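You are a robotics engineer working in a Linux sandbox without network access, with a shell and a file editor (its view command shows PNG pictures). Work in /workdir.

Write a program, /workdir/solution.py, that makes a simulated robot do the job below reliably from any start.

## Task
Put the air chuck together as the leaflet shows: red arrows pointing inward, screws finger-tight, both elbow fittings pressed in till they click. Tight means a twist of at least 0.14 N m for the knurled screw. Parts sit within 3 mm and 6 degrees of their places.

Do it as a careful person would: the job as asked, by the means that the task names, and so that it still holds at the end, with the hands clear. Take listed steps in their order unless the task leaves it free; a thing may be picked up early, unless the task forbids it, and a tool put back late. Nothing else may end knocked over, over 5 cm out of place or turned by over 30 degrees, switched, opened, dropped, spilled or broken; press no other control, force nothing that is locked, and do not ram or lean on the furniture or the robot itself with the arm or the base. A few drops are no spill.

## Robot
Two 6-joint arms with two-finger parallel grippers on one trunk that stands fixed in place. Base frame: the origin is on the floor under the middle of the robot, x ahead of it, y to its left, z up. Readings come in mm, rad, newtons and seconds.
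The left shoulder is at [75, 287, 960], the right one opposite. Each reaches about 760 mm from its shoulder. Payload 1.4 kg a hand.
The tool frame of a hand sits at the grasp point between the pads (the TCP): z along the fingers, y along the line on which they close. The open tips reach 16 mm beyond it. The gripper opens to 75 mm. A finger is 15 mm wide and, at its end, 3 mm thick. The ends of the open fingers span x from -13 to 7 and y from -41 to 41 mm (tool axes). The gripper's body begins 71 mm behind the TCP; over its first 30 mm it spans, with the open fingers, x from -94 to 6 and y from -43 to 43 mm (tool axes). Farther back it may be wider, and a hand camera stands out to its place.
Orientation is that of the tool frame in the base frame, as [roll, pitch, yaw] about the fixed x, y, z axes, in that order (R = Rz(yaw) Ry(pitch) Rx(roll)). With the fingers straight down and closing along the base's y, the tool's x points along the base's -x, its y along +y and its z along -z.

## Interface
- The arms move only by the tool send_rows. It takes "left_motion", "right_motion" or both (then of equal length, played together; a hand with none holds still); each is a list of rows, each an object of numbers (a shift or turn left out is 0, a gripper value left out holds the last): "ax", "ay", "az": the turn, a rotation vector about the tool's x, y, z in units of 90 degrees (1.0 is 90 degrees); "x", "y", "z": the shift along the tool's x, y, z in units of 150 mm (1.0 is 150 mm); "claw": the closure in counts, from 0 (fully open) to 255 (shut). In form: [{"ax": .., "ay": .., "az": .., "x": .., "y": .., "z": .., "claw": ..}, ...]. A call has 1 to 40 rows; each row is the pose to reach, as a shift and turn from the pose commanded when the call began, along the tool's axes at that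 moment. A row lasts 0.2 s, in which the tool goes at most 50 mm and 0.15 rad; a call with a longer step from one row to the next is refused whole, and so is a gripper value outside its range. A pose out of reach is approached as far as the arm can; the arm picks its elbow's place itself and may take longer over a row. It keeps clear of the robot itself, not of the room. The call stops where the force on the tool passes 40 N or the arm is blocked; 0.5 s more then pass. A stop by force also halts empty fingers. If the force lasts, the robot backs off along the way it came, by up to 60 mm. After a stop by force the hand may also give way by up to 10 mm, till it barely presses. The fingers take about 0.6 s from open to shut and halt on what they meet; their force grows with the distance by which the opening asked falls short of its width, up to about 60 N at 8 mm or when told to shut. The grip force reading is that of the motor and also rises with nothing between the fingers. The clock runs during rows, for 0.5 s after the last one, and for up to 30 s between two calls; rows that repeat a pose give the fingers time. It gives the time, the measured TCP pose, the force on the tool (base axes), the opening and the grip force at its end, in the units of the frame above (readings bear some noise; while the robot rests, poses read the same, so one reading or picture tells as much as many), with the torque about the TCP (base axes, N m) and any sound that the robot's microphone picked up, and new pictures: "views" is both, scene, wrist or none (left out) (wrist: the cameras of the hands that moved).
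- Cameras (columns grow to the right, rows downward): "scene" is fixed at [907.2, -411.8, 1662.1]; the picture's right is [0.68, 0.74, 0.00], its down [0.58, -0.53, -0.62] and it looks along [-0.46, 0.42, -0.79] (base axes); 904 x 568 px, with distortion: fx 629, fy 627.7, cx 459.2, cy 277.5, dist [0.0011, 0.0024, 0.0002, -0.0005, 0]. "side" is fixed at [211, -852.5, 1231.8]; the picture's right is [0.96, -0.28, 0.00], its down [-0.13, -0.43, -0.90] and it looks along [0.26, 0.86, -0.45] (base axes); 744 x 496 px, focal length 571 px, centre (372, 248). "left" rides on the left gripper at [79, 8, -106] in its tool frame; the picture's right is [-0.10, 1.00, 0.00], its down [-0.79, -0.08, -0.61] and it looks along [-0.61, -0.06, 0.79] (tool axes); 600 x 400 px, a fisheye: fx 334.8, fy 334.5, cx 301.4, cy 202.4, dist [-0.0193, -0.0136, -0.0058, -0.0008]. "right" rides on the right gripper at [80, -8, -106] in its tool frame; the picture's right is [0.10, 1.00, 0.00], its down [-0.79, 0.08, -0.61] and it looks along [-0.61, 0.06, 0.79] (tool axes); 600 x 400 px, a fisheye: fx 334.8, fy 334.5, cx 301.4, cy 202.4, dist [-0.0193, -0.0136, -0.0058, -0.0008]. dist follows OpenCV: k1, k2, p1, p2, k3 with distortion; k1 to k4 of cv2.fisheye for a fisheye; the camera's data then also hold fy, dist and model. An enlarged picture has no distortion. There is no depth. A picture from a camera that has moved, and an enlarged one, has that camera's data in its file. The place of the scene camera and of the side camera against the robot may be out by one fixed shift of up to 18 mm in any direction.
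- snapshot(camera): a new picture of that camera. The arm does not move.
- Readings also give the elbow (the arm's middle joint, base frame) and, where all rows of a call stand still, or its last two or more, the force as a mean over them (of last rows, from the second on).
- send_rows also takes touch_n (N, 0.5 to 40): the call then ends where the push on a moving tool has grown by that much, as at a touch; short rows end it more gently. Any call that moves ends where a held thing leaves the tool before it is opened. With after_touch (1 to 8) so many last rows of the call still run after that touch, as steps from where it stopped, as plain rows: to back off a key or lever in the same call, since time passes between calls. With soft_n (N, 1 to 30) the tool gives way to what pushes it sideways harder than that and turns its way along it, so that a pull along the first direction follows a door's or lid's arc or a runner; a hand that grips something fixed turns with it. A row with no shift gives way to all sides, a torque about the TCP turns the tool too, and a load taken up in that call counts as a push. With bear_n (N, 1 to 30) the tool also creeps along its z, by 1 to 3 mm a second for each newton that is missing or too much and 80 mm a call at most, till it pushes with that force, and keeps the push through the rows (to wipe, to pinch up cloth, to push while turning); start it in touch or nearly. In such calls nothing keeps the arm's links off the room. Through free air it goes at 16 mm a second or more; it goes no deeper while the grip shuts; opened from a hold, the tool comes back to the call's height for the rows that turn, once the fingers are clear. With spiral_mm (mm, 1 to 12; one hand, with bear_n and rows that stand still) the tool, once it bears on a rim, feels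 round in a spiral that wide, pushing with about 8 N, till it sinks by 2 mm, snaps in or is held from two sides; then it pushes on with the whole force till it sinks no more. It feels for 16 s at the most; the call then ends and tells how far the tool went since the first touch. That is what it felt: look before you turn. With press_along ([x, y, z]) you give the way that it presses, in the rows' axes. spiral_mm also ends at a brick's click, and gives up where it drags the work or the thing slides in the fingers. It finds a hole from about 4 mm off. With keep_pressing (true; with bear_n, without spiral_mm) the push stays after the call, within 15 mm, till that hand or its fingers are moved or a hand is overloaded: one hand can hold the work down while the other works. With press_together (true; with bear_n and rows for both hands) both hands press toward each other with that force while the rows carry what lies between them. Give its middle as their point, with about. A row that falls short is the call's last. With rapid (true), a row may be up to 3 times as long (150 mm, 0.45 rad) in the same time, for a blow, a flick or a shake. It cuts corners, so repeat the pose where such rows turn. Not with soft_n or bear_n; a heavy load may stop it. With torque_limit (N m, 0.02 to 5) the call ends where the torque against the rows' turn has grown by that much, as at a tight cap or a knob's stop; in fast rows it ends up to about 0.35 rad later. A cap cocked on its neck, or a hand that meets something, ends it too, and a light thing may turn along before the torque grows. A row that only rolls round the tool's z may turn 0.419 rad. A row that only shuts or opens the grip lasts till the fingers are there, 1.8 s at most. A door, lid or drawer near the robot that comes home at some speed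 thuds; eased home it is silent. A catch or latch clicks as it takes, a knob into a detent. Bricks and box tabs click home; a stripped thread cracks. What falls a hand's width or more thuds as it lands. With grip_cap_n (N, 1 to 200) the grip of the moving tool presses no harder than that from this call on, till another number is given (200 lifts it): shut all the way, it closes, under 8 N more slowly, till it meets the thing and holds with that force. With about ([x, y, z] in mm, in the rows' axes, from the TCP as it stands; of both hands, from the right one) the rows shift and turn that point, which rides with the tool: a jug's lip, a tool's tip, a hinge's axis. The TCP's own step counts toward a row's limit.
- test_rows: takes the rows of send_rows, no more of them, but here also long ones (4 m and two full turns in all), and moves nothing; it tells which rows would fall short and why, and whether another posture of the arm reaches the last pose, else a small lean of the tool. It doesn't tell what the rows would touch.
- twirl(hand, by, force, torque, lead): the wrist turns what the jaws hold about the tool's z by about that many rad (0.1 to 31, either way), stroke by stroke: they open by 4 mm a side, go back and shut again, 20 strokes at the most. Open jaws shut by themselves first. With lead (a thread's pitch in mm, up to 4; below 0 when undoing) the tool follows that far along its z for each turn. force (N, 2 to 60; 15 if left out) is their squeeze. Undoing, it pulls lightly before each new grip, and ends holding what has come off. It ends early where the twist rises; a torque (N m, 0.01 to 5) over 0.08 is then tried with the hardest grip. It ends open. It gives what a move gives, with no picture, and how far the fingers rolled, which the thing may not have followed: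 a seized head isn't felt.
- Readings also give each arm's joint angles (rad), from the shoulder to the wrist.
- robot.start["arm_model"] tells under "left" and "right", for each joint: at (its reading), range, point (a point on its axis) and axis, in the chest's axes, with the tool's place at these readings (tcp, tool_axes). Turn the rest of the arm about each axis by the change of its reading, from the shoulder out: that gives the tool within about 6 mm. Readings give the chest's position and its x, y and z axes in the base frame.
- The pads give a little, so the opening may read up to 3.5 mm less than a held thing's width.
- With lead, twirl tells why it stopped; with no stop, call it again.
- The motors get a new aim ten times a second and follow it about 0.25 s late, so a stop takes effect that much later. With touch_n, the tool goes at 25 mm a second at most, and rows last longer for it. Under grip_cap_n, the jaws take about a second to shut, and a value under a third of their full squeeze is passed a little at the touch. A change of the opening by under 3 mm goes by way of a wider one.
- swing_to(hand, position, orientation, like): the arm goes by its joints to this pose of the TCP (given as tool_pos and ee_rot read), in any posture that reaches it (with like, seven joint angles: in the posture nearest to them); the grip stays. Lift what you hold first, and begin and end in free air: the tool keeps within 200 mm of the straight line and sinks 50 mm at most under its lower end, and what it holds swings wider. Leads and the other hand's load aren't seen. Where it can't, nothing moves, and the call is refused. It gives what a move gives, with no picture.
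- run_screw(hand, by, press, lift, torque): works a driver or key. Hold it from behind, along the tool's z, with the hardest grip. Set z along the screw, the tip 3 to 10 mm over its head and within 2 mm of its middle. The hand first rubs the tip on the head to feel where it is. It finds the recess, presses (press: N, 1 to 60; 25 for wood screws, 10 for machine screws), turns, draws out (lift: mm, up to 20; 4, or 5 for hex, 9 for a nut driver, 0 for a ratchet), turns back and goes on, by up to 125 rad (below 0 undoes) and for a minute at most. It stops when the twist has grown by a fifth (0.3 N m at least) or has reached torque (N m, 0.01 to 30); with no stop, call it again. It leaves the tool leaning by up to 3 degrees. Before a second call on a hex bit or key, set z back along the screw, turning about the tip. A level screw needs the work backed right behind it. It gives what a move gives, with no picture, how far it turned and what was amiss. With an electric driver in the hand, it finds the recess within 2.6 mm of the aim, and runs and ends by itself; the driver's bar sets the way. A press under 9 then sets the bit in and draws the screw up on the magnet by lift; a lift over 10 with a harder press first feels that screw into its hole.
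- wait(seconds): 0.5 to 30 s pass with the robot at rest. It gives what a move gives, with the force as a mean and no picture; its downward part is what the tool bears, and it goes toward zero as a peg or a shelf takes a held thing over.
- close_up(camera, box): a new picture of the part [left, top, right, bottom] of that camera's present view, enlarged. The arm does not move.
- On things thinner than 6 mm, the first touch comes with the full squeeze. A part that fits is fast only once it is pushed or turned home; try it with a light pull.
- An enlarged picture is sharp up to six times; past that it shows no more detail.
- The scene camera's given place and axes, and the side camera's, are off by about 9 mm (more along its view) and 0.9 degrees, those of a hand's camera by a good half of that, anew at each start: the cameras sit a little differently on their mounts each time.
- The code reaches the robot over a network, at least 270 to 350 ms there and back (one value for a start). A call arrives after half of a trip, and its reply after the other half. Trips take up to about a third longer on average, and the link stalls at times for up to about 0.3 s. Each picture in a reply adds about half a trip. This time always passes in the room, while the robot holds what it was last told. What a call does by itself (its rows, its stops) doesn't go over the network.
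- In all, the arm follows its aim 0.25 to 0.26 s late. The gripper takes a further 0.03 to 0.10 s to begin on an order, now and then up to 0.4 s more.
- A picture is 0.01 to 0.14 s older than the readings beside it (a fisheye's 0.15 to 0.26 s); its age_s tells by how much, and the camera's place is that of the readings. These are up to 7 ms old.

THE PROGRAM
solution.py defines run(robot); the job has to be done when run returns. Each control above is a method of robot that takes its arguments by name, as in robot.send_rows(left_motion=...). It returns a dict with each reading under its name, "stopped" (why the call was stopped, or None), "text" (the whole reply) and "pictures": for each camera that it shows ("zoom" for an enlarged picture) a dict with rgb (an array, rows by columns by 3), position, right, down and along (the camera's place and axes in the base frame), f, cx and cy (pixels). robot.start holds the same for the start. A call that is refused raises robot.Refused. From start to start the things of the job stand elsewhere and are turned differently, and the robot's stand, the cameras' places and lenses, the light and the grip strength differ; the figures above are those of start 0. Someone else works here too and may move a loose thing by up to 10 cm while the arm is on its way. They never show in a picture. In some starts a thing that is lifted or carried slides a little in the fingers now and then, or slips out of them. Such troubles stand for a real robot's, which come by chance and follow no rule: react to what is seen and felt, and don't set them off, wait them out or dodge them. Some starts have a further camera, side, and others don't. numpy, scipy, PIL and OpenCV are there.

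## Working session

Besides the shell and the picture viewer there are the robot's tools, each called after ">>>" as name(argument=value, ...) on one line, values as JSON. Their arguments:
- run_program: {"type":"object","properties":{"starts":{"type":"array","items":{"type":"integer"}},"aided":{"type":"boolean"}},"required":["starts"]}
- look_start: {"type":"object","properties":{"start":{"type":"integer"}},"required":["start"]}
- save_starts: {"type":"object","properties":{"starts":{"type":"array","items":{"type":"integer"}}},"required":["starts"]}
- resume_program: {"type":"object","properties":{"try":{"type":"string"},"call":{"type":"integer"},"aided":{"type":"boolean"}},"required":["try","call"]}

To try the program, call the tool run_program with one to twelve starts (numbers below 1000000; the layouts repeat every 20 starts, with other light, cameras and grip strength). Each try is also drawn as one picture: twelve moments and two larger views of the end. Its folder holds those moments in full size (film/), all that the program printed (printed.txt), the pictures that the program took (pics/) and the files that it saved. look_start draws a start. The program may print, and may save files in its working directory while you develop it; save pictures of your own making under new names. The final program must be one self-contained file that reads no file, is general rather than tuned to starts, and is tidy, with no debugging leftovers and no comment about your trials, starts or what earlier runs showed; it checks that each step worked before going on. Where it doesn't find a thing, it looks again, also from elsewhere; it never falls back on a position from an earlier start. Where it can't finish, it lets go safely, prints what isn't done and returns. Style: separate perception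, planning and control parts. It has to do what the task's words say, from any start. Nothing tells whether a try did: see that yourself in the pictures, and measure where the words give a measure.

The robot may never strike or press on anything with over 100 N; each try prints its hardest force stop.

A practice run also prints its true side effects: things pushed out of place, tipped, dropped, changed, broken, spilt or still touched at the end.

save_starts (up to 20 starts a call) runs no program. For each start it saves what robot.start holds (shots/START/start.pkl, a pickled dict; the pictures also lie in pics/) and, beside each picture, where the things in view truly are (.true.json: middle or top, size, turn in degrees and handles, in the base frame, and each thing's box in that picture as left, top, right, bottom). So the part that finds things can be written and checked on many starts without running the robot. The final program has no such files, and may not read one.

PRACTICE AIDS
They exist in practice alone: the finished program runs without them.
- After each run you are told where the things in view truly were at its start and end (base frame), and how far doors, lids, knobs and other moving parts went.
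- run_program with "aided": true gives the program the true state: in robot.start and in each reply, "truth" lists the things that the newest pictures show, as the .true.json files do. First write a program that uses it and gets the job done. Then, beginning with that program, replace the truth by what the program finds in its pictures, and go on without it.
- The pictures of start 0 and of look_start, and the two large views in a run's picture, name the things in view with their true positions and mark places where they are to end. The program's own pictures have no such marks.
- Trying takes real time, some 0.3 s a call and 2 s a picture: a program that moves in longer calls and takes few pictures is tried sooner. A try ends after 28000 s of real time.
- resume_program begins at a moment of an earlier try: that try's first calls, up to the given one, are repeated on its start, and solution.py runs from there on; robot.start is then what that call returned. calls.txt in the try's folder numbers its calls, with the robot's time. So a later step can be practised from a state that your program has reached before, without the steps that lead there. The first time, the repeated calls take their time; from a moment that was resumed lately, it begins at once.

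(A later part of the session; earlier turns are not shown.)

```bash
cd /workdir; cat src/c_track.py src/e_kinds.py
```

```text
# ======================================================================================
# Perception: fitting a shape's edges to a picture
# ======================================================================================


class View:
    """A picture without distortion, the pose of its camera, and what may hide things in it."""

    def __init__(self, picture, camera, blockers=()):
        self.rgb = np.ascontiguousarray(picture['rgb'])
        self.f = float(picture['f'])
        self.centre = np.array([picture['cx'], picture['cy']], float) - 0.5
        self.size = np.array(self.rgb.shape[1::-1])
        self.camera = camera
        self.blockers = list(blockers)
        self.kept = {}

    def project(self, P):
        X = apply(inv(self.camera), P)
        return X[..., :2] / np.maximum(X[..., 2:], 1.0) * self.f + self.centre

    def ray(self, uv):
        xy = (np.asarray(uv, float) - self.centre) / self.f
        return np.concatenate([xy, np.ones_like(xy[..., :1])], -1) @ self.camera[:3, :3].T

    def on_level(self, uv, z):
        d = self.ray(uv)
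        return self.camera[:3, 3] + d * (z - self.camera[2, 3]) / d[..., 2:]

    def contains(self, uv, margin=3):
        return np.all((uv > margin) & (uv < self.size - 1 - margin), axis=-1)

    def scale(self, point):
        """Pixels per mm at a point."""
        return self.f / norm(self.camera[:3, 3] - point)

    def slopes(self, cue, blur):
        """Gradients of a colour cue along columns and along rows."""
        if (cue, blur) not in self.kept:
            soft = cv2.GaussianBlur(cue(self.rgb.astype(np.float32)), (0, 0), blur)
            self.kept[cue, blur] = [np.atleast_3d(cv2.Sobel(soft, cv2.CV_32F, *o) / 8) for o in ((1, 0), (0, 1))]
        return self.kept[cue, blur]

    def edge_maps(self, cue, slack):
        """For eight directions: how much of an edge there is within slack pixels."""
        if (cue, slack, 'maps') not in self.kept:
            gx, gy = self.slopes(cue, 1.4 if slack > 1 else 0.7)
            maps = []
            for k in range(8):
                c, s = np.float32(np.cos(k * np.pi / 8)), np.float32(np.sin(k * np.pi / 8))
                a, b = np.sum((gx * c + gy * s) ** 2, axis=2), np.sum((gy * c - gx * s) ** 2, axis=2)
                m = a / (a + (4 if slack > 1 else 12)) * np.exp(-b / (0.3 * a + 0.05))
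                m = cv2.GaussianBlur(cv2.dilate(m, np.ones((2 * slack + 1,) * 2)), (0, 0), 0.8 * slack + 0.6)
                maps.append(np.pad((m - 0.7 * cv2.blur(m, (8 * slack + 19,) * 2))[1:-1, 1:-1], 1))
            self.kept[cue, slack, 'maps'] = np.array(maps)
        return self.kept[cue, slack, 'maps']


def sample(image, uv):
    uv = np.asarray(uv, np.float32)
    return np.atleast_3d(cv2.remap(image, uv[..., 0], uv[..., 1], cv2.INTER_LINEAR, borderMode=cv2.BORDER_REPLICATE))


def blocked(shape, start, way):
    """Which rays run into the shape's solid."""
    hit, live, gone = np.zeros(len(start), bool), np.arange(len(start)), np.full(len(start), 0.6)
    for _ in range(14):
        ahead = gone[live, None] + np.array([0, 0.4, 0.9, 1.5]) * (1 + gone[live, None] / 15)
        d = shape.distance(*np.moveaxis(start[live, None] + way[live, None] * ahead[..., None], -1, 0))
        hit[live] = d.min(1) < -0.25
        gone[live] = ahead[:, -1] + np.maximum(d[:, -1], 0.6 + gone[live] / 20)
        live = live[~hit[live] & (gone[live] < 170)]
        if not len(live):
            break
    return hit


def unhidden(eye, P, solids):
    """Which points can be seen from the eye; solids are (shape, pose) pairs."""
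    seen = np.ones(len(P), bool)
    for shape, T in solids:
        index = np.flatnonzero(seen)
        start = apply(inv(T), P[index])
        way = apply(inv(T), eye) - start
        way /= np.linalg.norm(way, axis=1, keepdims=True)
        along = -np.einsum('ij,ij->i', start - shape.middle, way)
        closest = start - shape.middle + way * np.maximum(along, 0)[:, None]
        near = np.linalg.norm(closest, axis=1) < shape.radius
        if near.any():
            seen[index[near][blocked(shape, start[near], way[near])]] = False
    return seen


def in_sight(view, P, solids):
    seen = view.contains(view.project(P))
    seen[seen] = unhidden(view.camera[:3, 3], P[seen], solids)
    return seen


def visible_edges(view, shape, T, others=()):
    P, D, W = shape.edges(apply(inv(T), view.camera[:3, 3]))
    seen = in_sight(view, apply(T, P), [(shape, T), *view.blockers, *others])
    return P[seen], D[seen], W[seen]


def project_edges(view, T, P, D):
    """Pixels and picture normals of edge points, and how a twist of T moves them along those."""
    M = inv(view.camera) @ T
    X, tangent = apply(M, P), D @ M[:3, :3].T
    depth = np.maximum(X[:, 2:], 1.0)
    xy = X[:, :2] / depth
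    t = tangent[:, :2] - xy * tangent[:, 2:]
    n = np.c_[-t[:, 1], t[:, 0]] / np.maximum(np.linalg.norm(t, axis=1, keepdims=True), 1e-6)
    g = (np.c_[n, -np.sum(n * xy, 1)] * view.f / depth) @ M[:3, :3]
    return xy * view.f + view.centre, n, np.c_[g, np.cross(P, g)]


def edge_peaks(view, cue, uv, n, reach, blur):
    """Along each normal: the offsets of gradient peaks and their weights, from 0 to 1."""
    offsets = np.arange(-reach - 1, reach + 1.01, 0.5)
    t = np.c_[-n[:, 1], n[:, 0]]
    gx, gy = view.slopes(cue, blur)
    across = along = 0
    for side in (-1.5, 0, 1.5):
        at = (uv + t * side)[:, None] + n[:, None] * offsets[:, None]
        a, b = sample(gx, at), sample(gy, at)
        across = across + a * n[:, None, :1] + b * n[:, None, 1:]
        along = along + a * t[:, None, :1] + b * t[:, None, 1:]
    if across.shape[2] == 1:
        across = np.maximum(across, 0)
    s, c = np.linalg.norm(across, axis=2) / 5.2, np.linalg.norm(along, axis=2) / 5.2
    left, mid, right = s[:, :-2], s[:, 1:-1], s[:, 2:]
    peak = (mid > left) & (mid >= right)
    fine = 0.25 * (left - right) / np.minimum(left - 2 * mid + right, -1e-6)
    strength = mid ** 2 / (mid ** 2 + (1.6 / blur) ** 2)
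    straight = np.exp(-(c[:, 1:-1] / (mid + 0.3)) ** 2 / 0.3)
    return offsets[1:-1] + np.where(peak, fine, 0), np.where(peak, strength * straight, 0)


def match(offsets, weights, moved, width):
    """Mean offset of the peaks near each edge point, and how sure that is."""
    d = offsets - moved[:, None]
    w = weights * np.exp(-0.5 * (d / width) ** 2)
    total = w.sum(1)
    return (w * d).sum(1) / np.maximum(total, 1e-9), total / (total + 0.25)


class Fit:
    """A fitted pose, its information matrix, and the share of the visible edges that were found."""

    def __init__(self, T, info, share, count):
        self.T, self.info, self.share, self.count = T, info, share, count


def fit_shape(views, shape, T0, prior, reach=2.5, others=(), start=None):
    """Refines the pose T0 (prior: its information matrix); edges may lie reach mm off."""
    views = views if isinstance(views, list) else [views]
    T = (T0 if start is None else start).copy()
    scales = [v.scale(apply(T, shape.middle)) for v in views]
    info, share, count = np.zeros((6, 6)), 0.0, 0
    widths = np.geomspace(reach / 2, shape.rough, int(np.ceil(np.log(reach / 2 / shape.rough) / np.log(1.7))) + 1)
    for stage, width_mm in enumerate(widths):
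        if stage in (0, 2):
            edges = [visible_edges(v, shape, T, others) for v in views]
        terms = []
        for view, scale, (P, D, W) in zip(views, scales, edges):
            if len(P) < 6:
                continue
            width = max(width_mm * scale, 0.7)
            uv, n, J = project_edges(view, T, P, D)
            blur = 0.7 if width < 3 else 1.4
            terms.append((J, W, width, *edge_peaks(view, shape.cue, uv, n, int(2.5 * width + 2), blur)))
        if not terms:
            break
        d, off = np.zeros(6), untwist(inv(T0) @ T)
        for _ in range(6):
            info, pull, found = np.zeros((6, 6)), np.zeros(6), []
            for J, W, width, offsets, weights in terms:
                error, sure = match(offsets, weights, J @ d, width)
                w = W * sure / (1.0 + 0.5 * width) ** 2
                info += J.T @ (J * w[:, None])
                pull += J.T @ (w * error)
                found.append(sure)
            d += np.linalg.solve(info + prior, pull - prior @ (off + d))
        T = T @ twist(d)
        found = np.concatenate(found)
        share, count = float(found.mean() / 0.75), len(found)
    return Fit(T, info, share, count)


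def score_places(view, shape, T, shifts, step, others=()):
    """How well the picture's edges agree with the shape at each shift of the pose T."""
    P, D, _ = visible_edges(view, shape, T, others)
    if len(P) < 6:
        return np.zeros(len(shifts))
    P, D = (a[np.linspace(0, len(a) - 1, min(len(a), 160)).astype(int)] for a in (P, D))
    n = project_edges(view, T, P, D)[1]
    bins = np.round(np.arctan2(n[:, 1], n[:, 0]) / np.pi * 8).astype(int) % 8
    uv = np.clip(np.round(view.project(apply(T, P) + shifts[:, None])), 0, view.size - 1).astype(int)
    maps = view.edge_maps(shape.cue, int(step * view.scale(apply(T, shape.middle)) * 0.3))
    return maps[bins, uv[..., 1], uv[..., 0]].mean(1)


def level_grid(xs, ys):
    return np.stack([*np.meshgrid(xs, ys), np.zeros((len(ys), len(xs)))], -1).reshape(-1, 3)


def distinct(scored, gap, keep, turn=7):
    """The best poses among (score, pose) pairs that differ by more than gap mm or turn degrees."""
    best = []
    for _, T in sorted(scored, key=lambda pair: -pair[0]):
        if all(norm(T[:3, 3] - B[:3, 3]) > gap or norm(rotvec(T @ inv(B))) > turn * DEG for B in best):
            best.append(T)
            if len(best) == keep:
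                break
    return best


def search_shape(view, shape, T0, span, yaws=(0,), step=2.0, others=(), keep=3, level=True):
    """The best poses among turns of T0 by yaws and shifts by up to span mm, level or else across the view."""
    side = np.arange(-span, span + step / 2, step)
    shifts, scored = level_grid(side, side) @ (np.eye(3) if level else view.camera[:3, :3].T), []
    for yaw in yaws:
        T = turned(T0, UP * yaw * DEG, apply(T0, shape.middle))
        score = score_places(view, shape, T, shifts, step, others)
        scored += [(score[i], shifted(T, shifts[i])) for i in np.argsort(-score)[:12]]
    return distinct(scored, 1.5 * step, keep)


# ======================================================================================
# The kinds of part: how each is recognised, held and seated
# ======================================================================================

TRAY, RAILS = Body.BENCH + 18, Body.BENCH + 14


class Hold:
    """Where the point tip of the fingers goes on an upright part, their heading, and its width between them.

    short is how far above its seat the part must be let go, because the fingers are in the way. With snug, the part
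    is lowered that far short of its seat and then pushed that way against a wall. A hold that is unsure is avoided.
    """

    def __init__(self, point, heading, width, tip=FINGERTIP, short=0.0, snug=(0, 0, 0), unsure=False):
        self.point, self.heading, self.width = np.array(point, float), heading, width
        self.tip, self.short, self.snug, self.unsure = tip, short, np.array(snug, float), unsure

    def spans(self, opening):
        """Whether shut fingers with this opening have the part between them."""
        return abs(opening + 1 - self.width) < 3.5


class Kind:
    """A kind of part.

    colour shows at the marks. period is the turn (degrees) after which it is the same, 0 if it is round; decoy is a
    turn after which it looks nearly the same. level is the height at which it is laid out. depth is how far it sinks
    into its seat, and of that it takes force or turning for the last proud mm. weight and squeeze are in N. tumbles
    are the turns (degrees about x and y) by which it may come to rest otherwise than upright.
    """

    def __init__(self, name, shape, colour, marks, holds, level, depth, weight, period=0, decoy=0, proud=0, squeeze=200,
                 tumbles=()):
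        self.name, self.shape, self.colour, self.marks = name, shape, colour, np.array(marks, float)
        self.holds, self.level, self.depth, self.weight = holds, level, depth, weight
        self.period, self.decoy, self.proud, self.squeeze = period, decoy, proud, squeeze
        self.points = np.vstack([shape.edges(eye)[0] for eye in 300 * np.array([[1, 1, 1], [-1, -1, -1], [1, -1, 0.1]])])
        turns = [pose(R=rot(np.array([*turn, 0]) * DEG)) for turn in tumbles]
        self.tumbles = [shifted(T, -apply(T, shape.middle) * [1, 1, 0] - UP * apply(T, self.points)[:, 2].min()) for T in turns]
        self.rests = [np.eye(4)] * (not proud) + self.tumbles

    @property
    def big(self):
        return self.shape.radius > 40

    @property
    def grain(self):
        return 4.0 if self.big else 1.5

    def likenesses(self):
        """Turns about its axis that leave the part as it is."""
        return [flat(0, 0, 0, yaw) for yaw in np.arange(0, 360, self.period or 10)]

    def misfit(self, T, goal):
        """How far the part's middle (mm) and its turn (degrees) in the pose T are from the pose goal."""
        X, middle = inv(goal) @ T, self.shape.middle
        yaw = wrap(yaw_of(X), self.period) if self.period else 0
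        return apply(X, middle) - middle, np.hypot(tilt_of(X), yaw)


SPRING = Kind('spring', Spring(), is_green, [(0, 0, 10)], [Hold((0, 0, 13), 0, 16)], TRAY, 4.8, 0.1, squeeze=25,
              tumbles=[(0, 90)])
PISTON = Kind('piston', Piston(), is_yellow, [(30, 0, 6), (-30, 0, 6)], [Hold((0, 0, 10.5), 0, 46)], Body.BENCH, 29, 3.4)
SLIDE = Kind('slide', Slide(), is_red, [(-9, 0, 12.5)],
             [Hold((x, 0, 6), h, 16, snug=(2.2, 0, 0)) for x in (-4, -12) for h in (0, 180)]
             + [Hold((0, 0, 6), h, 52) for h in (90, -90)],
             TRAY, 12.7, 0.7, period=360, decoy=180, tumbles=[(90, 0), (-90, 0), (180, 0)])
RING = Kind('ring', Ring(), is_red, [(74, 0, 6), (-74, 0, 6), (0, 74, 6), (0, -74, 6)],
            [Hold((-3, 73.5 * a, 1), 0, 5, FINGER_CORNER, 6, (0, 0.3 * a, 0)) for a in (1, -1)], RAILS, 6, 0.2, squeeze=40)
COVER = Kind('cover', Cover(), is_dark, [(25, 25, 10), (-25, -25, 10)],
             [Hold(yawed(h) @ [0, y, 4.5], h, 55) for h in range(-90, 90, 10) for y in (47.5, -47.5)],
             RAILS, 8, 4.3, period=180, decoy=90)
SCREW = Kind('screw', Screw(), is_dark, [(0, 0, 28)], [Hold((0, 0, 22), 0, 20)], TRAY - 12, 17, 0.3, proud=7,
             tumbles=[(0, 90), (0, 180)])
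BLOCK = Kind('block', Block(), is_grey, [(0, 0, 22)], [Hold((0, 0, 11), 0, 12), Hold((0, 0, 11), 90, 24)],
             TRAY, 5, 0.4, period=180, tumbles=[(90, 0), (0, 90)])
ELBOW = Kind('elbow', Elbow(), is_white, [(0, 0, 22)],
             [Hold((0, 0, 9), 0, 14)] + [Hold((-5.75, 0, 12), h, 25.5, unsure=True) for h in (90, -90)],
             TRAY, 11, 0.1, period=360, proud=5, tumbles=[(90, 0), (-90, 0)])
KINDS = [SPRING, SLIDE, RING, PISTON, COVER, SCREW, ELBOW, BLOCK]


class Thing:
    """One part and where it was last seen.

    It is handed if a hand has put it there, astray if it has fallen there, and fast if it can no longer be lifted.
    """

    def __init__(self, kind, T, share=0.0):
        self.kind, self.T, self.share = kind, T, share
        self.doubt = np.eye(3) * 9.0
        self.handed = self.astray = self.fast = False

    @property
    def ground(self):
        """The height of the surface that it rests on, or that it sticks in."""
        if self.kind.proud and tilt_of(self.T) < 30:
            return self.T[2, 3] + (12 if self.kind is SCREW else 0)
        return apply(self.T, self.kind.points)[:, 2].min()

    @property
    def middle(self):
        return apply(self.T, self.kind.shape.middle)

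    @property
    def solid(self):
        return self.kind.shape, self.T

    def update(self, fit, eye):
        """Takes in a new sighting, which says little about the distance from its camera."""
        shape = self.kind.shape
        seen = apply(fit.T, shape.middle)
        error, ray = seen - self.middle, unit(seen - eye)
        doubt = 0.1 * np.eye(3) + np.outer(ray, ray) * (0.3 + shape.rough * norm(seen - eye) / shape.radius) ** 2
        before = self.doubt + np.eye(3) * (0.4 if norm(np.cross(error, ray)) < 5 else 100)
        gain = before @ np.linalg.inv(before + doubt)
        self.T, self.doubt, self.share = shifted(fit.T, gain @ error - error), before - gain @ before, fit.share


# ======================================================================================
# Perception: finding loose parts
# ======================================================================================


def spots_in(kind, x0, x1, y0, y1, z):
    """A level grid of rows and columns that is fine enough to find a kind of part on it."""
    xs, ys = np.arange(x0, x1, kind.grain), np.arange(y0, y1, kind.grain)
    return (level_grid(xs, ys) + UP * z).reshape(len(ys), len(xs), 3)


def scan(view, kind, rest, spots, others=(), keep=6, alone=False):
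    """Likely poses of a kind that lies like the pose rest, shifted to one of the spots and turned about the upright.

    With alone, only patches of its colour that are not much larger than itself are tried.
    """
    shape, upright, spots = kind.shape, tilt_of(rest) < 10, spots.reshape(-1, 3)
    step, tile, turn = (kind.grain, 120, 20) if kind.big else (kind.grain, 48, 12)
    scale = view.scale(spots.mean(0))
    shiny = not upright and kind in (SLIDE, BLOCK)
    gate = (kind.colour(cv2.blur(view.rgb, (3, 3)).astype(np.float32)) | shiny).astype(np.uint8)
    if alone:
        _, labels, stats, _ = cv2.connectedComponentsWithStats(gate)
        gate[(stats[:, 2:4].max(1) > 70 * scale)[labels]] = 0
    gate = cv2.dilate(gate, np.ones((2 * int(scale * step) + 3,) * 2))
    tiles, scored = np.floor(spots[:, :2] / tile) @ [1, 1000], []
    for shifts in (spots[tiles == k] for k in np.unique(tiles)):
        for yaw in np.arange(0, (kind.period if upright else 360) or 1, turn):
            T = flat(0, 0, 0, yaw) @ rest
            uv = view.project(apply(T, kind.marks) + shifts[:, None])
            at = np.clip(uv, 0, view.size - 1).astype(int)
            marked = shifts[(view.contains(uv) & (gate[at[..., 1], at[..., 0]] > 0)).mean(1) >= 0.5]
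            if len(marked):
                centre = marked[len(marked) // 2]
                score = score_places(view, shape, shifted(T, centre), marked - centre, step, others)
                scored += [(score[i], shifted(T, marked[i])) for i in np.argsort(-score)[:40:4] if score[i] > 0.06]
    return distinct(scored, shape.radius, keep, turn=181)


def fit_part(views, kind, T, prior, reach, others):
    """Fits a part's edges; a slide's fit counts for less where its arrow would show but no red does."""
    fit = fit_shape(views, kind.shape, T, prior, reach, others)
    arrow = apply(fit.T, kind.marks + UP * 0.2)
    for view in views if kind is SLIDE else ():
        faces = unit(view.camera[:3, 3] - arrow[0]) @ fit.T[:3, 2] > 0.25
        if faces and in_sight(view, arrow, [*view.blockers, *others])[0]:
            red = is_red(sample(view.rgb, view.project(arrow)[None]).astype(np.float32)).any()
            fit.share += (0.05 if red else -0.3) / len(views)
    return fit


def refine(view, kind, T, others=(), span=3.0, turn=10, height=2.0, lean=0.7):
    """The best fit of a resting thing near the pose T."""
    turns = kind.period or tilt_of(T) > 10
    yaws = np.arange(-turn, turn + 1, 5) if turns else [0]
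    starts = search_shape(view, kind.shape, T, span, yaws, 2.0 if kind.big else 1.0, others)
    if kind.decoy and turn:
        starts += [turned(S, S[:3, 2] * kind.decoy * DEG, apply(S, kind.shape.middle)) for S in starts]
    doubt = [6, 6, height], [lean, lean, 8 if turns else 0.01]
    fits = [fit_part([view], kind, S, prior_about(S, pose(S[:3, 3]), *doubt), 4 if kind.big else 2, others) for S in starts]
    return max(fits, key=lambda fit: fit.share)


def refine_askew(view, kind, fit, others):
    """A better fit, if there is one, of a thing that may lean on something."""
    for lean in (14, 7, 3.5) if fit.share > 0.25 else ():
        middle, fits = apply(fit.T, kind.shape.middle), [fit]
        for heading in range(0, 360, 60):
            S = turned(fit.T, yawed(heading)[0] * lean * DEG, middle)
            S = search_shape(view, kind.shape, S, 6 if kind.big else 2, step=2.0 if kind.big else 1.0, others=others)[0]
            fits.append(fit_part([view], kind, S, prior_about(S, pose(middle), 8, 6), 5 if kind.big else 2.5, others))
        best = max(fits, key=lambda f: f.share)
        fit = best if best.share > fit.share + 0.03 else fit
    return fit


def level_solid(z):
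    """A table top at height z, as a solid."""
    return Slab(), pose((0, 0, z))


def prior_about(T, frame, shift, turn):
    """Information on the pose T, from standard deviations along and about the axes of another frame."""
    X = inv(frame) @ T
    R = X[:3, :3]
    carry = np.block([[R, np.cross(X[:3, 3], R.T).T], [np.zeros((3, 3)), R]])
    return carry.T @ spread(shift, turn) @ carry
```

```bash
cd /workdir; cat src/e_plan.py src/f_hand.py
```

```text
# ======================================================================================
# Planning: grips, clearances, view points and paths
# ======================================================================================


ARM_GAP = 24.0


def distances(points, solids, enough=30.0):
    """The distance of each point from (shape, pose) solids, up to enough."""
    least = np.full(len(points), float(enough))
    for shape, T in solids:
        P = apply(inv(T), points)
        near = np.linalg.norm(P - shape.middle, axis=1) < shape.radius + enough
        if near.any():
            least[near] = np.minimum(least[near], shape.distance(*P[near].T))
    return least


def clearance(points, solids, enough=30.0):
    return float(distances(points, solids, enough).min())


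def arm_balls(model, q, width):
    """Centres and radii of balls that cover an arm from its elbow to its fingertips."""
    T, P, _ = model.linkage.frames(q + model.values[:6])
    w = width / 2
    hand = [(0, w, 5), (0, -w, 5), (-15, w, -25), (-15, -w, -25), (-40, 30, -65), (-40, -30, -65), (-44, 0, -100),
            (-44, 0, -145), (85, 0, -112), (35, 0, -118)]
    centres = np.vstack([apply(T, hand), P[4], np.linspace(P[3], P[2], 5)])
    return centres, np.array([14, 14, 28, 28, 48, 48, 62, 50, 32, 25, 50, 50, 45, 45, 45, 50])


def balls_gap(a, b):
    return float(np.min(np.linalg.norm(a[0][:, None] - b[0], axis=2) - a[1][:, None] - b[1]))


def grip_pose(hold, tilt):
    """The tool's pose in the part's frame."""
    R = tool_turn(hold.heading, tilt)
    return pose(hold.point - R @ hold.tip, R)


class Grip:
    """One arm's way to hold a kind of part; T is the tool's pose in the part's frame."""

    def __init__(self, side, model, hold, tilt, hull):
        self.side, self.model, self.hold, self.tilt, self.hull = side, model, hold, tilt, hull
        self.T = grip_pose(hold, tilt)
        self.cost = 0.7 + 0.4 * np.sin(tilt * DEG) ** 2 + hold.unsure


def all_grips(models, kind, tilts):
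    hulls = {(side, hold.width): Gripper(hold.width + 3.2).hull(model.mount)
             for side, model in models.items() for hold in kind.holds}
    return [Grip(side, model, hold, tilt, hulls[side, hold.width])
            for side, model in models.items() for hold in kind.holds for tilt in tilts]


class Place:
    """Where a part lies or is to go, what stands round it, and how high the hand has to rise from there."""

    def __init__(self, kind, T, solids, rise, seat=False):
        self.poses = np.array([T @ turn for turn in kind.likenesses()])
        self.solids, self.rise, self.seat = solids, rise, seat

    def tool(self, grip, T):
        return shifted(T @ grip.T, UP * grip.hold.short * self.seat)

    def gap(self, tool, hull):
        return min(clearance(apply(shifted(tool, UP * z), hull), self.solids, 7) for z in (0, 10, 22))

    def stance(self, grip):
        """The best of the part's like poses for a grip, after how awkward it is."""
        down = self.poses[:, 2, :3] @ grip.T[:3, :3]
        reachable, best = [], (np.inf, None)
        for T in self.poses[(np.abs(down[:, 1]) < 0.45) & (down[:, 2] < -0.5)]:
            tool = self.tool(grip, T)
            room = grip.model.room(tool)
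            room = min(room, grip.model.room(shifted(tool, UP * self.rise)) + 0.05) if room > 0.02 else room
            if room > 0.02:
                across = T[1, 3] * grip.model.linkage.sign < -110
                awkward = 0.1 * abs(tool[0, 1]) + abs(tool[2, 1]) + across
                reachable.append((0.7 - 0.7 * np.tanh(room / 0.3) + awkward, T, tool))
        for strain, T, tool in sorted(reachable, key=lambda r: r[0]):
            if strain < best[0] - 0.02:
                gap = self.gap(tool, grip.hull)
                cost = strain + 2 - 2 * np.tanh(gap / 3)
                if gap > 0.3 and cost < best[0]:
                    best = (cost, T)
        return best


class Stance:
    """The pose in which a grip takes or leaves a part at a place; there each finger opens by spare mm."""

    def __init__(self, place, grip):
        self.T = place.stance(grip)[1]
        spares = np.array([1.6, 2.7, 4, 5.5, 7])
        hulls = [Gripper(grip.hold.width + 2 * spare).hull(grip.model.mount) for spare in spares]
        gaps = np.array([place.gap(place.tool(grip, self.T), hull) for hull in hulls])
        self.spare = spares[gaps >= np.minimum(gaps[0] - 0.3, spares - 1)].max()


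class Move:
    """A grip that takes a part from one place to another; last tells whether that is its seat."""

    def __init__(self, grip, start, end):
        self.grip, self.start, self.end, self.last = grip, Stance(start, grip), Stance(end, grip), end.seat


def plan_route(grips, start, goal, spots, most):
    """The first Move of the easiest way from the place start to goal, with up to most stops at spots; or None."""
    own = np.array([grip.cost for grip in grips])
    first, last = (np.array([place.stance(grip)[0] for grip in grips]) for place in (start, goal))
    first += own
    k = np.argmin(first + last)
    best, least = (k, goal), first[k] + last[k]
    if least > 2.3 and spots and most and np.isfinite(first.min()):
        useful = np.isfinite(np.minimum(first, last)) | (most > 1)
        table = np.array([[spot.stance(grip)[0] if use else np.inf for grip, use in zip(grips, useful)] for spot in spots])
        onward = last
        for _ in range(most):
            via = table + np.min(table + own + onward, axis=1, keepdims=True)
            spot, k = np.unravel_index(np.argmin(via + first), via.shape)
            if via[spot, k] + first[k] < least:
                best, least = (k, spots[spot]), via[spot, k] + first[k]
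            onward = via.min(0)
    say('route cost %.2f' % least)  #DBG
    return Move(grips[best[0]], start, best[1]) if np.isfinite(least) else None


def plan_strokes(models, hold, T, solids):
    """The arm, tilt and the two headings between which a held screw at the pose T is turned farthest."""
    best = (0, None)
    for side, model in models.items():
        hull = Gripper(hold.width + 9).hull(model.mount)
        for tilt in range(16, 53, 4):
            run = []
            for heading in range(130, -131, -5):
                tool = pose(T[:3, 3], yawed(heading)) @ grip_pose(hold, tilt)
                easy = model.room(tool) > 0.06
                run = run + [heading] if easy and clearance(apply(tool, hull), solids, 3) > 1.5 else []
                if len(run) - tilt / 20 > best[0]:
                    best = (len(run) - tilt / 20, (side, tilt, run[0], run[-1]))
    return best[1]


def look_pose(model, target, distance, heading, elevation, above=15):
    """The tool pose whose camera sees the target that many degrees above the picture's middle."""
    R = tool_turn(heading, 52.3 + above - elevation)
    way = yawed(heading) @ [np.cos(elevation * DEG), 0, -np.sin(elevation * DEG)]
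    return pose(target - distance * way - R @ model.mount[:3, 3], R)


def share_shown(eye, shape, T, solids):
    """How much of a part's near side can be seen from the eye."""
    P = shape.edges(apply(inv(T), eye))[0]
    P = apply(T, P[::1 + len(P) // 80])
    own = unhidden(eye, P, [(shape, T)])
    return unhidden(eye, P[own], solids).sum() / max(own.sum(), 1)


def plan_look(model, shape, T, solids, other_arm, other_eye, shunned, ranges):
    """The tool pose from which most of a part shows, if given then across another camera's line of sight."""
    target, best = apply(T, shape.middle), (0, None)
    hull = Gripper(75).hull(model.mount)[::3]
    for distance in ranges:
        for heading in range(-105, 106, 15):
            for elevation in (23, 33, 43, 53, 63, 73):
                tool = look_pose(model, target, distance, heading, elevation)
                eye = (tool @ model.mount)[:3, 3]
                merit = (260 / distance) ** 0.4 * (1 + elevation / 150)
                if other_eye is not None:
                    merit *= norm(np.cross(unit(eye - target), unit(other_eye - target)))
                if merit < best[0] or model.room(tool) < 0.08 or any(norm(eye - e) < 70 for e in shunned):
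                    continue
                balls = arm_balls(model, model.joints(tool), 75)
                if balls_gap(balls, other_arm) > ARM_GAP + 2 and clearance(apply(tool, hull), solids) > 25:
                    merit *= share_shown(eye, shape, T, [*solids, (Gripper(75), tool)])
                    best = max(best, (merit, tool), key=lambda b: b[0])
    return best[1]


def within_limits(q):
    return np.clip(q, JOINT_LOW + 0.01, JOINT_HIGH - 0.01)


def plan_path(model, q0, q1, points, solids):
    """Joint angles from q0 to q1: up, across and down, no higher than it takes to keep points clear."""
    def gap(q):
        return clearance(apply(model.tool(q), points), solids)

    def at_height(q, z):
        T = model.tool(q)
        return within_limits(model.joints(shifted(T, UP * (z - T[2, 3]))))

    A, B = model.tool(q0), model.tool(q1)
    n = int(max(norm(A[:3, 3] - B[:3, 3]) / 20, np.abs(q1 - q0).max() / 0.1)) + 2
    ends = [min(gap(q) - 1, 15) for q in (q0, q1)]
    wanted = np.minimum(np.minimum(ends[0] + 2 * np.arange(n), ends[1] + 2 * np.arange(n)[::-1]), 15)
    for lift in (0, 15, 30, 50, 75, 100, 130):
        heights = np.maximum(np.linspace(A[2, 3], B[2, 3], n), min(A[2, 3], B[2, 3]) + lift)
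        if lift > abs(A[2, 3] - B[2, 3]):
            heights[:] = heights.max()
        across = [at_height(q, z) for q, z in zip(np.linspace(q0, q1, n), heights)]
        if all(gap(q) >= least for q, least in zip(across, wanted)):
            break
    up = [at_height(q0, z) for z in np.arange(A[2, 3], heights[0] - 1, 8)]
    down = [at_height(q1, z) for z in np.arange(B[2, 3], heights[-1] - 1, 8)][::-1]
    return np.array([q0, *up[1:], *across, *down[:-1], q1])

# ======================================================================================
# Control: one arm with its gripper and camera
# ======================================================================================


class Failure(Exception):
    """A step did not work."""


class NotSeen(Failure):
    """A look gave nothing to go by."""


class Hopeless(Failure):
    """A step cannot work, however often it is tried."""


class Stopped(Failure):
    """A move ended before its last row."""


def claw_for(width):
    return float(np.clip(255 * (1 - width / 75), 0, 255))


def read_pose(reply, side):
    return pose(reply[side + '_tool_pos'], Rotation.from_euler('xyz', reply[side + '_ee_rot']).as_matrix())


def camera_pose(picture):
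    axes = np.array([picture['right'], picture['down'], picture['along']]).T
    return pose(picture['position'], Rotation.from_matrix(axes).as_matrix())


def row_length(A, B):
    """The step between two poses, as a share of a long row."""
    d = untwist(inv(A) @ B)
    return max(norm(d[:3]) / 44, norm(d[3:]) / 0.135)


class Hand:
    """Sends joint aims as rows. The aims lead the joints by what their friction and the load take."""

    STIFFNESS = np.array([80.0, 80, 80, 10, 10, 10])
    FRICTION = np.outer([-1, 1], [4.8, 14.5, 7.5, 7.8, 10.2, 6.5]) * 1e-3

    def __init__(self, robot, side):
        self.robot, self.side, self.other = robot, side, None
        picture = robot.start['pictures'][side]
        self.lens = {k: picture[k] for k in ('f', 'fy', 'cx', 'cy', 'dist')}
        self.frame = np.array(picture['rgb'].shape[1::-1])
        self.model = ArmModel(side, inv(read_pose(robot.start, side)) @ camera_pose(picture))
        self.linkage = self.model.linkage
        self.take(robot.start)
        self.aim = self.linkage.inverse(read_pose(robot.start, side))
        self.leads = self.FRICTION.copy()
        self.way = np.zeros(6)
        self.fix = np.eye(4)
        self.load = None
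        self.shut = self.adrift = False
        self.heard = ''

    def take(self, reply):
        """Joint angles from the coarse joint readings and the finer pose reading together."""
        q, read = np.delete(reply[self.side + '_joint angles'], 2), read_pose(reply, self.side)
        T = self.linkage.forward(q)
        J, W = self.linkage.jacobian(q, T[:3, 3]), spread(0.08, 0.07)
        error = np.r_[read[:3, 3] - T[:3, 3], rotvec(read @ inv(T))]
        self.reading = {'position': list(reply[self.side + '_tool_pos']), 'orientation': list(reply[self.side + '_ee_rot']),
                        'like': list(reply[self.side + '_joint angles'])}
        self.q = q + np.linalg.solve(J.T @ W @ J + np.eye(6) / 0.0007 ** 2, J.T @ W @ error)
        self.width = reply[self.side + '_grip_width']

    @property
    def strain(self):
        return self.aim - self.q

    @property
    def T(self):
        """The tool's pose: the arm's model, with the correction from the last sight of the chuck."""
        return self.fix @ self.model.tool(self.q, self.strain)

    @property
    def camera(self):
        return self.T @ self.model.mount

    @property
    def carried(self):
        """The pose of the part in the fingers; load holds it in the tool's frame."""
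        return self.T @ self.load.T

    @property
    def solids(self):
        return [(Gripper(self.width), self.T)] + ([(self.load.kind.shape, self.carried)] if self.load else [])

    @property
    def balls(self):
        return arm_balls(self.model, self.q, self.width)

    def joints(self, T, strain=None):
        return self.model.joints(inv(self.fix) @ T, self.strain if strain is None else strain)

    def order(self, control, **arguments):
        """Calls a control of the robot and takes in its readings."""
        try:
            reply = control(**arguments)
        except self.robot.Refused as refusal:
            raise Failure(str(refusal)) from None
        self.take(reply)
        self.other.take(reply)
        self.heard += str(reply.get('heard', ''))
        return reply

    def rows(self, aims):
        """The aims with as many between them as it takes to make no row too long."""
        rows = [self.aim]
        for aim in aims:
            for n in range(2, 99):
                steps = np.linspace(rows[-1], aim, n)
                poses = [self.linkage.forward(q) for q in steps]
                if max(map(row_length, poses, poses[1:])) < 1.03:
                    break
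            rows += list(steps[1:])
        return rows[1:]

    def play(self, aims, width=None, **options):
        """Runs joint aims, one a row unless a step is too long. Raises Stopped where the arm stops short."""
        rows = self.rows(aims)
        self.shut = self.shut if width is None else width == 0
        for first in range(0, len(rows), 40):
            base, motion = inv(self.linkage.forward(self.aim)), []
            for q in rows[first:first + 40]:
                step = untwist(base @ self.linkage.forward(q)) / np.repeat([150, np.pi / 2], 3)
                motion.append(dict(zip(('x', 'y', 'z', 'ax', 'ay', 'az'), map(float, step))))
                if width is not None:
                    motion[-1]['claw'] = claw_for(width)
            reply = self.order(self.robot.send_rows, **{self.side + '_motion': motion}, **options)
            self.aim = np.array(q)
            if reply['stopped'] or 'out of reach' in reply['text']:
                self.aim, self.way, self.adrift = self.q.copy(), np.zeros(6), not reply['stopped']
                raise Stopped(reply['stopped'] or f'the {self.side} arm fell short')
        return reply

    def anchor(self):
        """Makes the present pose the commanded one, which a row that fell short has left unknown."""
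        self.order(self.robot.swing_to, hand=self.side, **self.reading)
        self.aim, self.adrift = self.q.copy(), False

    def effort(self, q, force, point, torque=(0, 0, 0)):
        """The lead with which the tool exerts a force (N) at a point of its own frame, and a torque (N m)."""
        J = self.linkage.jacobian(q, apply(self.linkage.forward(q), point))
        return (J[:3].T @ force / 1000 + J[3:].T @ torque) / self.STIFFNESS

    def lead(self, q, way):
        """The lead that bears the load and takes the share way of each joint's friction."""
        lead = self.leads.mean(0) + way * (self.leads[1] - self.leads[0]) / 2
        return lead + self.effort(q, UP * self.load.kind.weight, self.load.middle) if self.load else lead

    def resting_lead(self, q, way):
        return self.lead(q, np.where(way < 0, -1, 1) * [0.65, 0.35, 0.35, 0.35, 0.4, 0.4])

    def learn(self, target, moved):
        """Corrects the leads of the joints that have just moved by what they fell short."""
        for j in np.flatnonzero(moved):
            k = int(self.way[j] > 0)
            change = np.clip(0.6 * (target[j] - self.q[j]), -0.006, 0.006)
            self.leads[k, j] += change
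            self.leads[1 - k, j] += change * (0.5 if 0 < j < 4 else -0.5)
        middle, half = self.leads.mean(0), (self.leads[1] - self.leads[0]) / 2
        half = np.clip(half, 0.55 * self.FRICTION[1], 1.45 * self.FRICTION[1])
        self.leads = np.clip(middle, -0.009, 0.009) + np.outer([-1, 1], half)

    def paced(self, path, pace):
        """The path cut into rows that gather speed and lose it gently."""
        poses = [self.linkage.forward(q) for q in path]
        at = np.r_[0, np.cumsum([row_length(A, B) + 1e-6 for A, B in zip(poses, poses[1:])])]
        marks = [0.0]
        while marks[-1] < at[-1]:
            marks.append(marks[-1] + min(pace, 0.12 + 0.8 * marks[-1], 0.03 + 0.4 * (at[-1] - marks[-1])))
        return np.array([np.interp(marks[1:], at, joint) for joint in np.transpose(path)]).T

    def follow(self, path, width=None, pace=0.85, free=True):
        """Goes along a path of joint angles and comes to rest at its end."""
        last, aims, run = self.q, [], np.zeros(6)
        for q in self.paced([self.q, *path], pace):
            self.way = np.clip(self.way + (q - last) / 0.001, -1, 1)
            run = np.where((q - last) * run < 0, 0, run) + q - last
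            aims.append(q + self.lead(q, self.way))
            last = q
        self.play(aims + [aims[-1]] * 2 + [last + self.resting_lead(last, self.way)], width)
        say('   follow', self.side, 'err', (self.q - last) * 1e3, 'way', self.way, 'run', run * 1e3)  #DBG
        TRACE.append(dict(side=self.side, q=self.q, target=last, aim=aims[-1], way=self.way, run=run, free=free, pace=pace, load=self.load and self.load.kind.name, lead=self.lead(last, self.way) - self.leads.mean(0) - self.way * (self.leads[1] - self.leads[0]) / 2))  #DBG
        if free:
            self.learn(last, np.abs(run) > 0.004)

    def line(self, T, level_first=0.5):
        """Joint angles along a line to the tool pose T, of which the level shift and the turn come first."""
        A, q = self.T, self.joints(T)
        strain = self.resting_lead(q, np.where(np.abs(q - self.q) > 0.004, q - self.q, self.way))
        shift, turn = T[:3, 3] - A[:3, 3], rotvec(T @ inv(A))
        path = []
        for u in np.linspace(0, 1, int(norm(shift) / 4 + norm(turn) / 0.05) + 3)[1:]:
            v = min(u / level_first, 1)
            B = pose(A[:3, 3] + shift * [v, v, u], rot(turn * v) @ A[:3, :3])
            path.append(self.reach(B, self.strain + (strain - self.strain) * v))
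        return path

    def reach(self, T, strain):
        """Joint angles that take the fingertips to their place in the pose T; the tool leans out if it is too far."""
        tip = apply(T, FINGERTIP)
        axis = unit(np.cross(tip - self.linkage.points[0], UP))
        for lean in np.arange(0, 20, 0.25):
            q = self.joints(turned(T, axis * lean * DEG, tip), strain)
            if q[2] > JOINT_LOW[2] + 0.01:
                break
        return within_limits(q)

    def move(self, T, width=None, pace=0.3, free=True):
        self.follow(self.line(T), width, pace, free)

    def poise(self, T, width=None):
        """Moves to the pose T, and again as long as the fingertips are well off their place."""
        for _ in range(5):
            off = apply(self.T, FINGERTIP) - apply(T, FINGERTIP)
            say('  poise', off)  #DBG
            if norm(off[:2]) < 2.5 and -2.2 < off[2] < 3:
                return
            self.move(T, width, pace=0.2)

    def rise(self, height, width=None):
        self.move(shifted(self.T, UP * height), width, free=False)

    def nudge(self, step, free=True):
        """Turns only those joints for which step is not zero."""
        moved, target = step != 0, self.q + step
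        self.way = np.where(moved, np.sign(step), self.way)
        ramp = [self.q + step * u + self.lead(target, self.way) for u in (0, 0.5, 1, 1, 1)]
        self.play([np.where(moved, aim, self.aim) for aim in ramp + [target + self.resting_lead(target, self.way)]])
        say('   nudge', step * 1e3, 'err', (self.q - target) * 1e3)  #DBG
        self.learn(target, moved & free)

    def relax(self):
        """Takes all pressure off, where the tool is."""
        rest = self.q + self.resting_lead(self.q, self.way)
        self.play(list(np.linspace(self.aim, rest, 3 + int(np.abs(rest - self.aim).max() / 0.05))[1:]))

    def press(self, point, force, sway=0.0, shift=np.zeros(3), aside=np.zeros(3)):
        """Pushes a point of the tool down, swaying round with a level force so that it finds its way.

        The aim also moves on by shift, and the force aside is added. Ends still pushing.
        """
        q, aims = self.q, []
        step = self.joints(shifted(self.T, shift)) - self.joints(self.T)
        self.way = np.tanh(step / 0.004)
        self.way[1] = 1
        ramp = int(max(3, norm(shift) / 3, force / 2.5))
        for k in range(1, ramp + (13 if sway else 3)):
            u, level = min(k / ramp, 1), sway * np.clip((k - ramp + 1) / 3, 0, 1) * (k < ramp + 11)
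            F = np.array([level * np.cos(k * np.pi / 4), level * np.sin(k * np.pi / 4), -force * u]) + aside * u
            at = q + step * u
            aims.append(at + self.lead(at, self.way) + self.effort(at, F, point, UP * level * 0.06 * (-1) ** (k // 2)))
        return self.play(aims)

    def wring(self, path, force, pace, **options):
        """Follows a path that turns a fixed thing clockwise, pushing it down; returns the twist read at its end (N m)."""
        last, aims = self.q, []
        for q in self.paced([self.q, *path], pace):
            self.way = np.clip(self.way + (q - last) / 0.001, -1, 1)
            aims.append(q + self.lead(q, self.way) + self.effort(q, -UP * force, FINGERTIP))
            last = q
        return self.play(aims + [aims[-1]] * 2, **options)[self.side + '_torque'][2]

    def set_jaws(self, width, force=200):
        return self.play([self.aim] * 2, width, grip_cap_n=force)

    def picture(self, points, margin=6):
        """An enlarged picture that takes in these points."""
        X = apply(inv(self.camera), points)
        r = np.hypot(X[:, 0], X[:, 1])
        angle = np.minimum(np.arctan2(r, X[:, 2]), 1.2)
        bent = angle * np.polyval([*self.lens['dist'][::-1], 1], angle ** 2) / np.maximum(r, 1e-6)
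        uv = X[:, :2] * bent[:, None] * [self.lens['f'], self.lens['fy']] + [self.lens['cx'], self.lens['cy']]
        low, high = np.maximum(uv.min(0) - margin, [90, 0]), np.minimum(uv.max(0) + margin, self.frame - [90, 0])
        if np.any(high - low < 20):
            raise NotSeen('the place to look at is out of sight')
        try:
            return self.robot.close_up(camera=self.side, box=[int(v) for v in (*low, *high)])['pictures']['zoom']
        except self.robot.Refused as refusal:
            raise NotSeen(str(refusal)) from None
```

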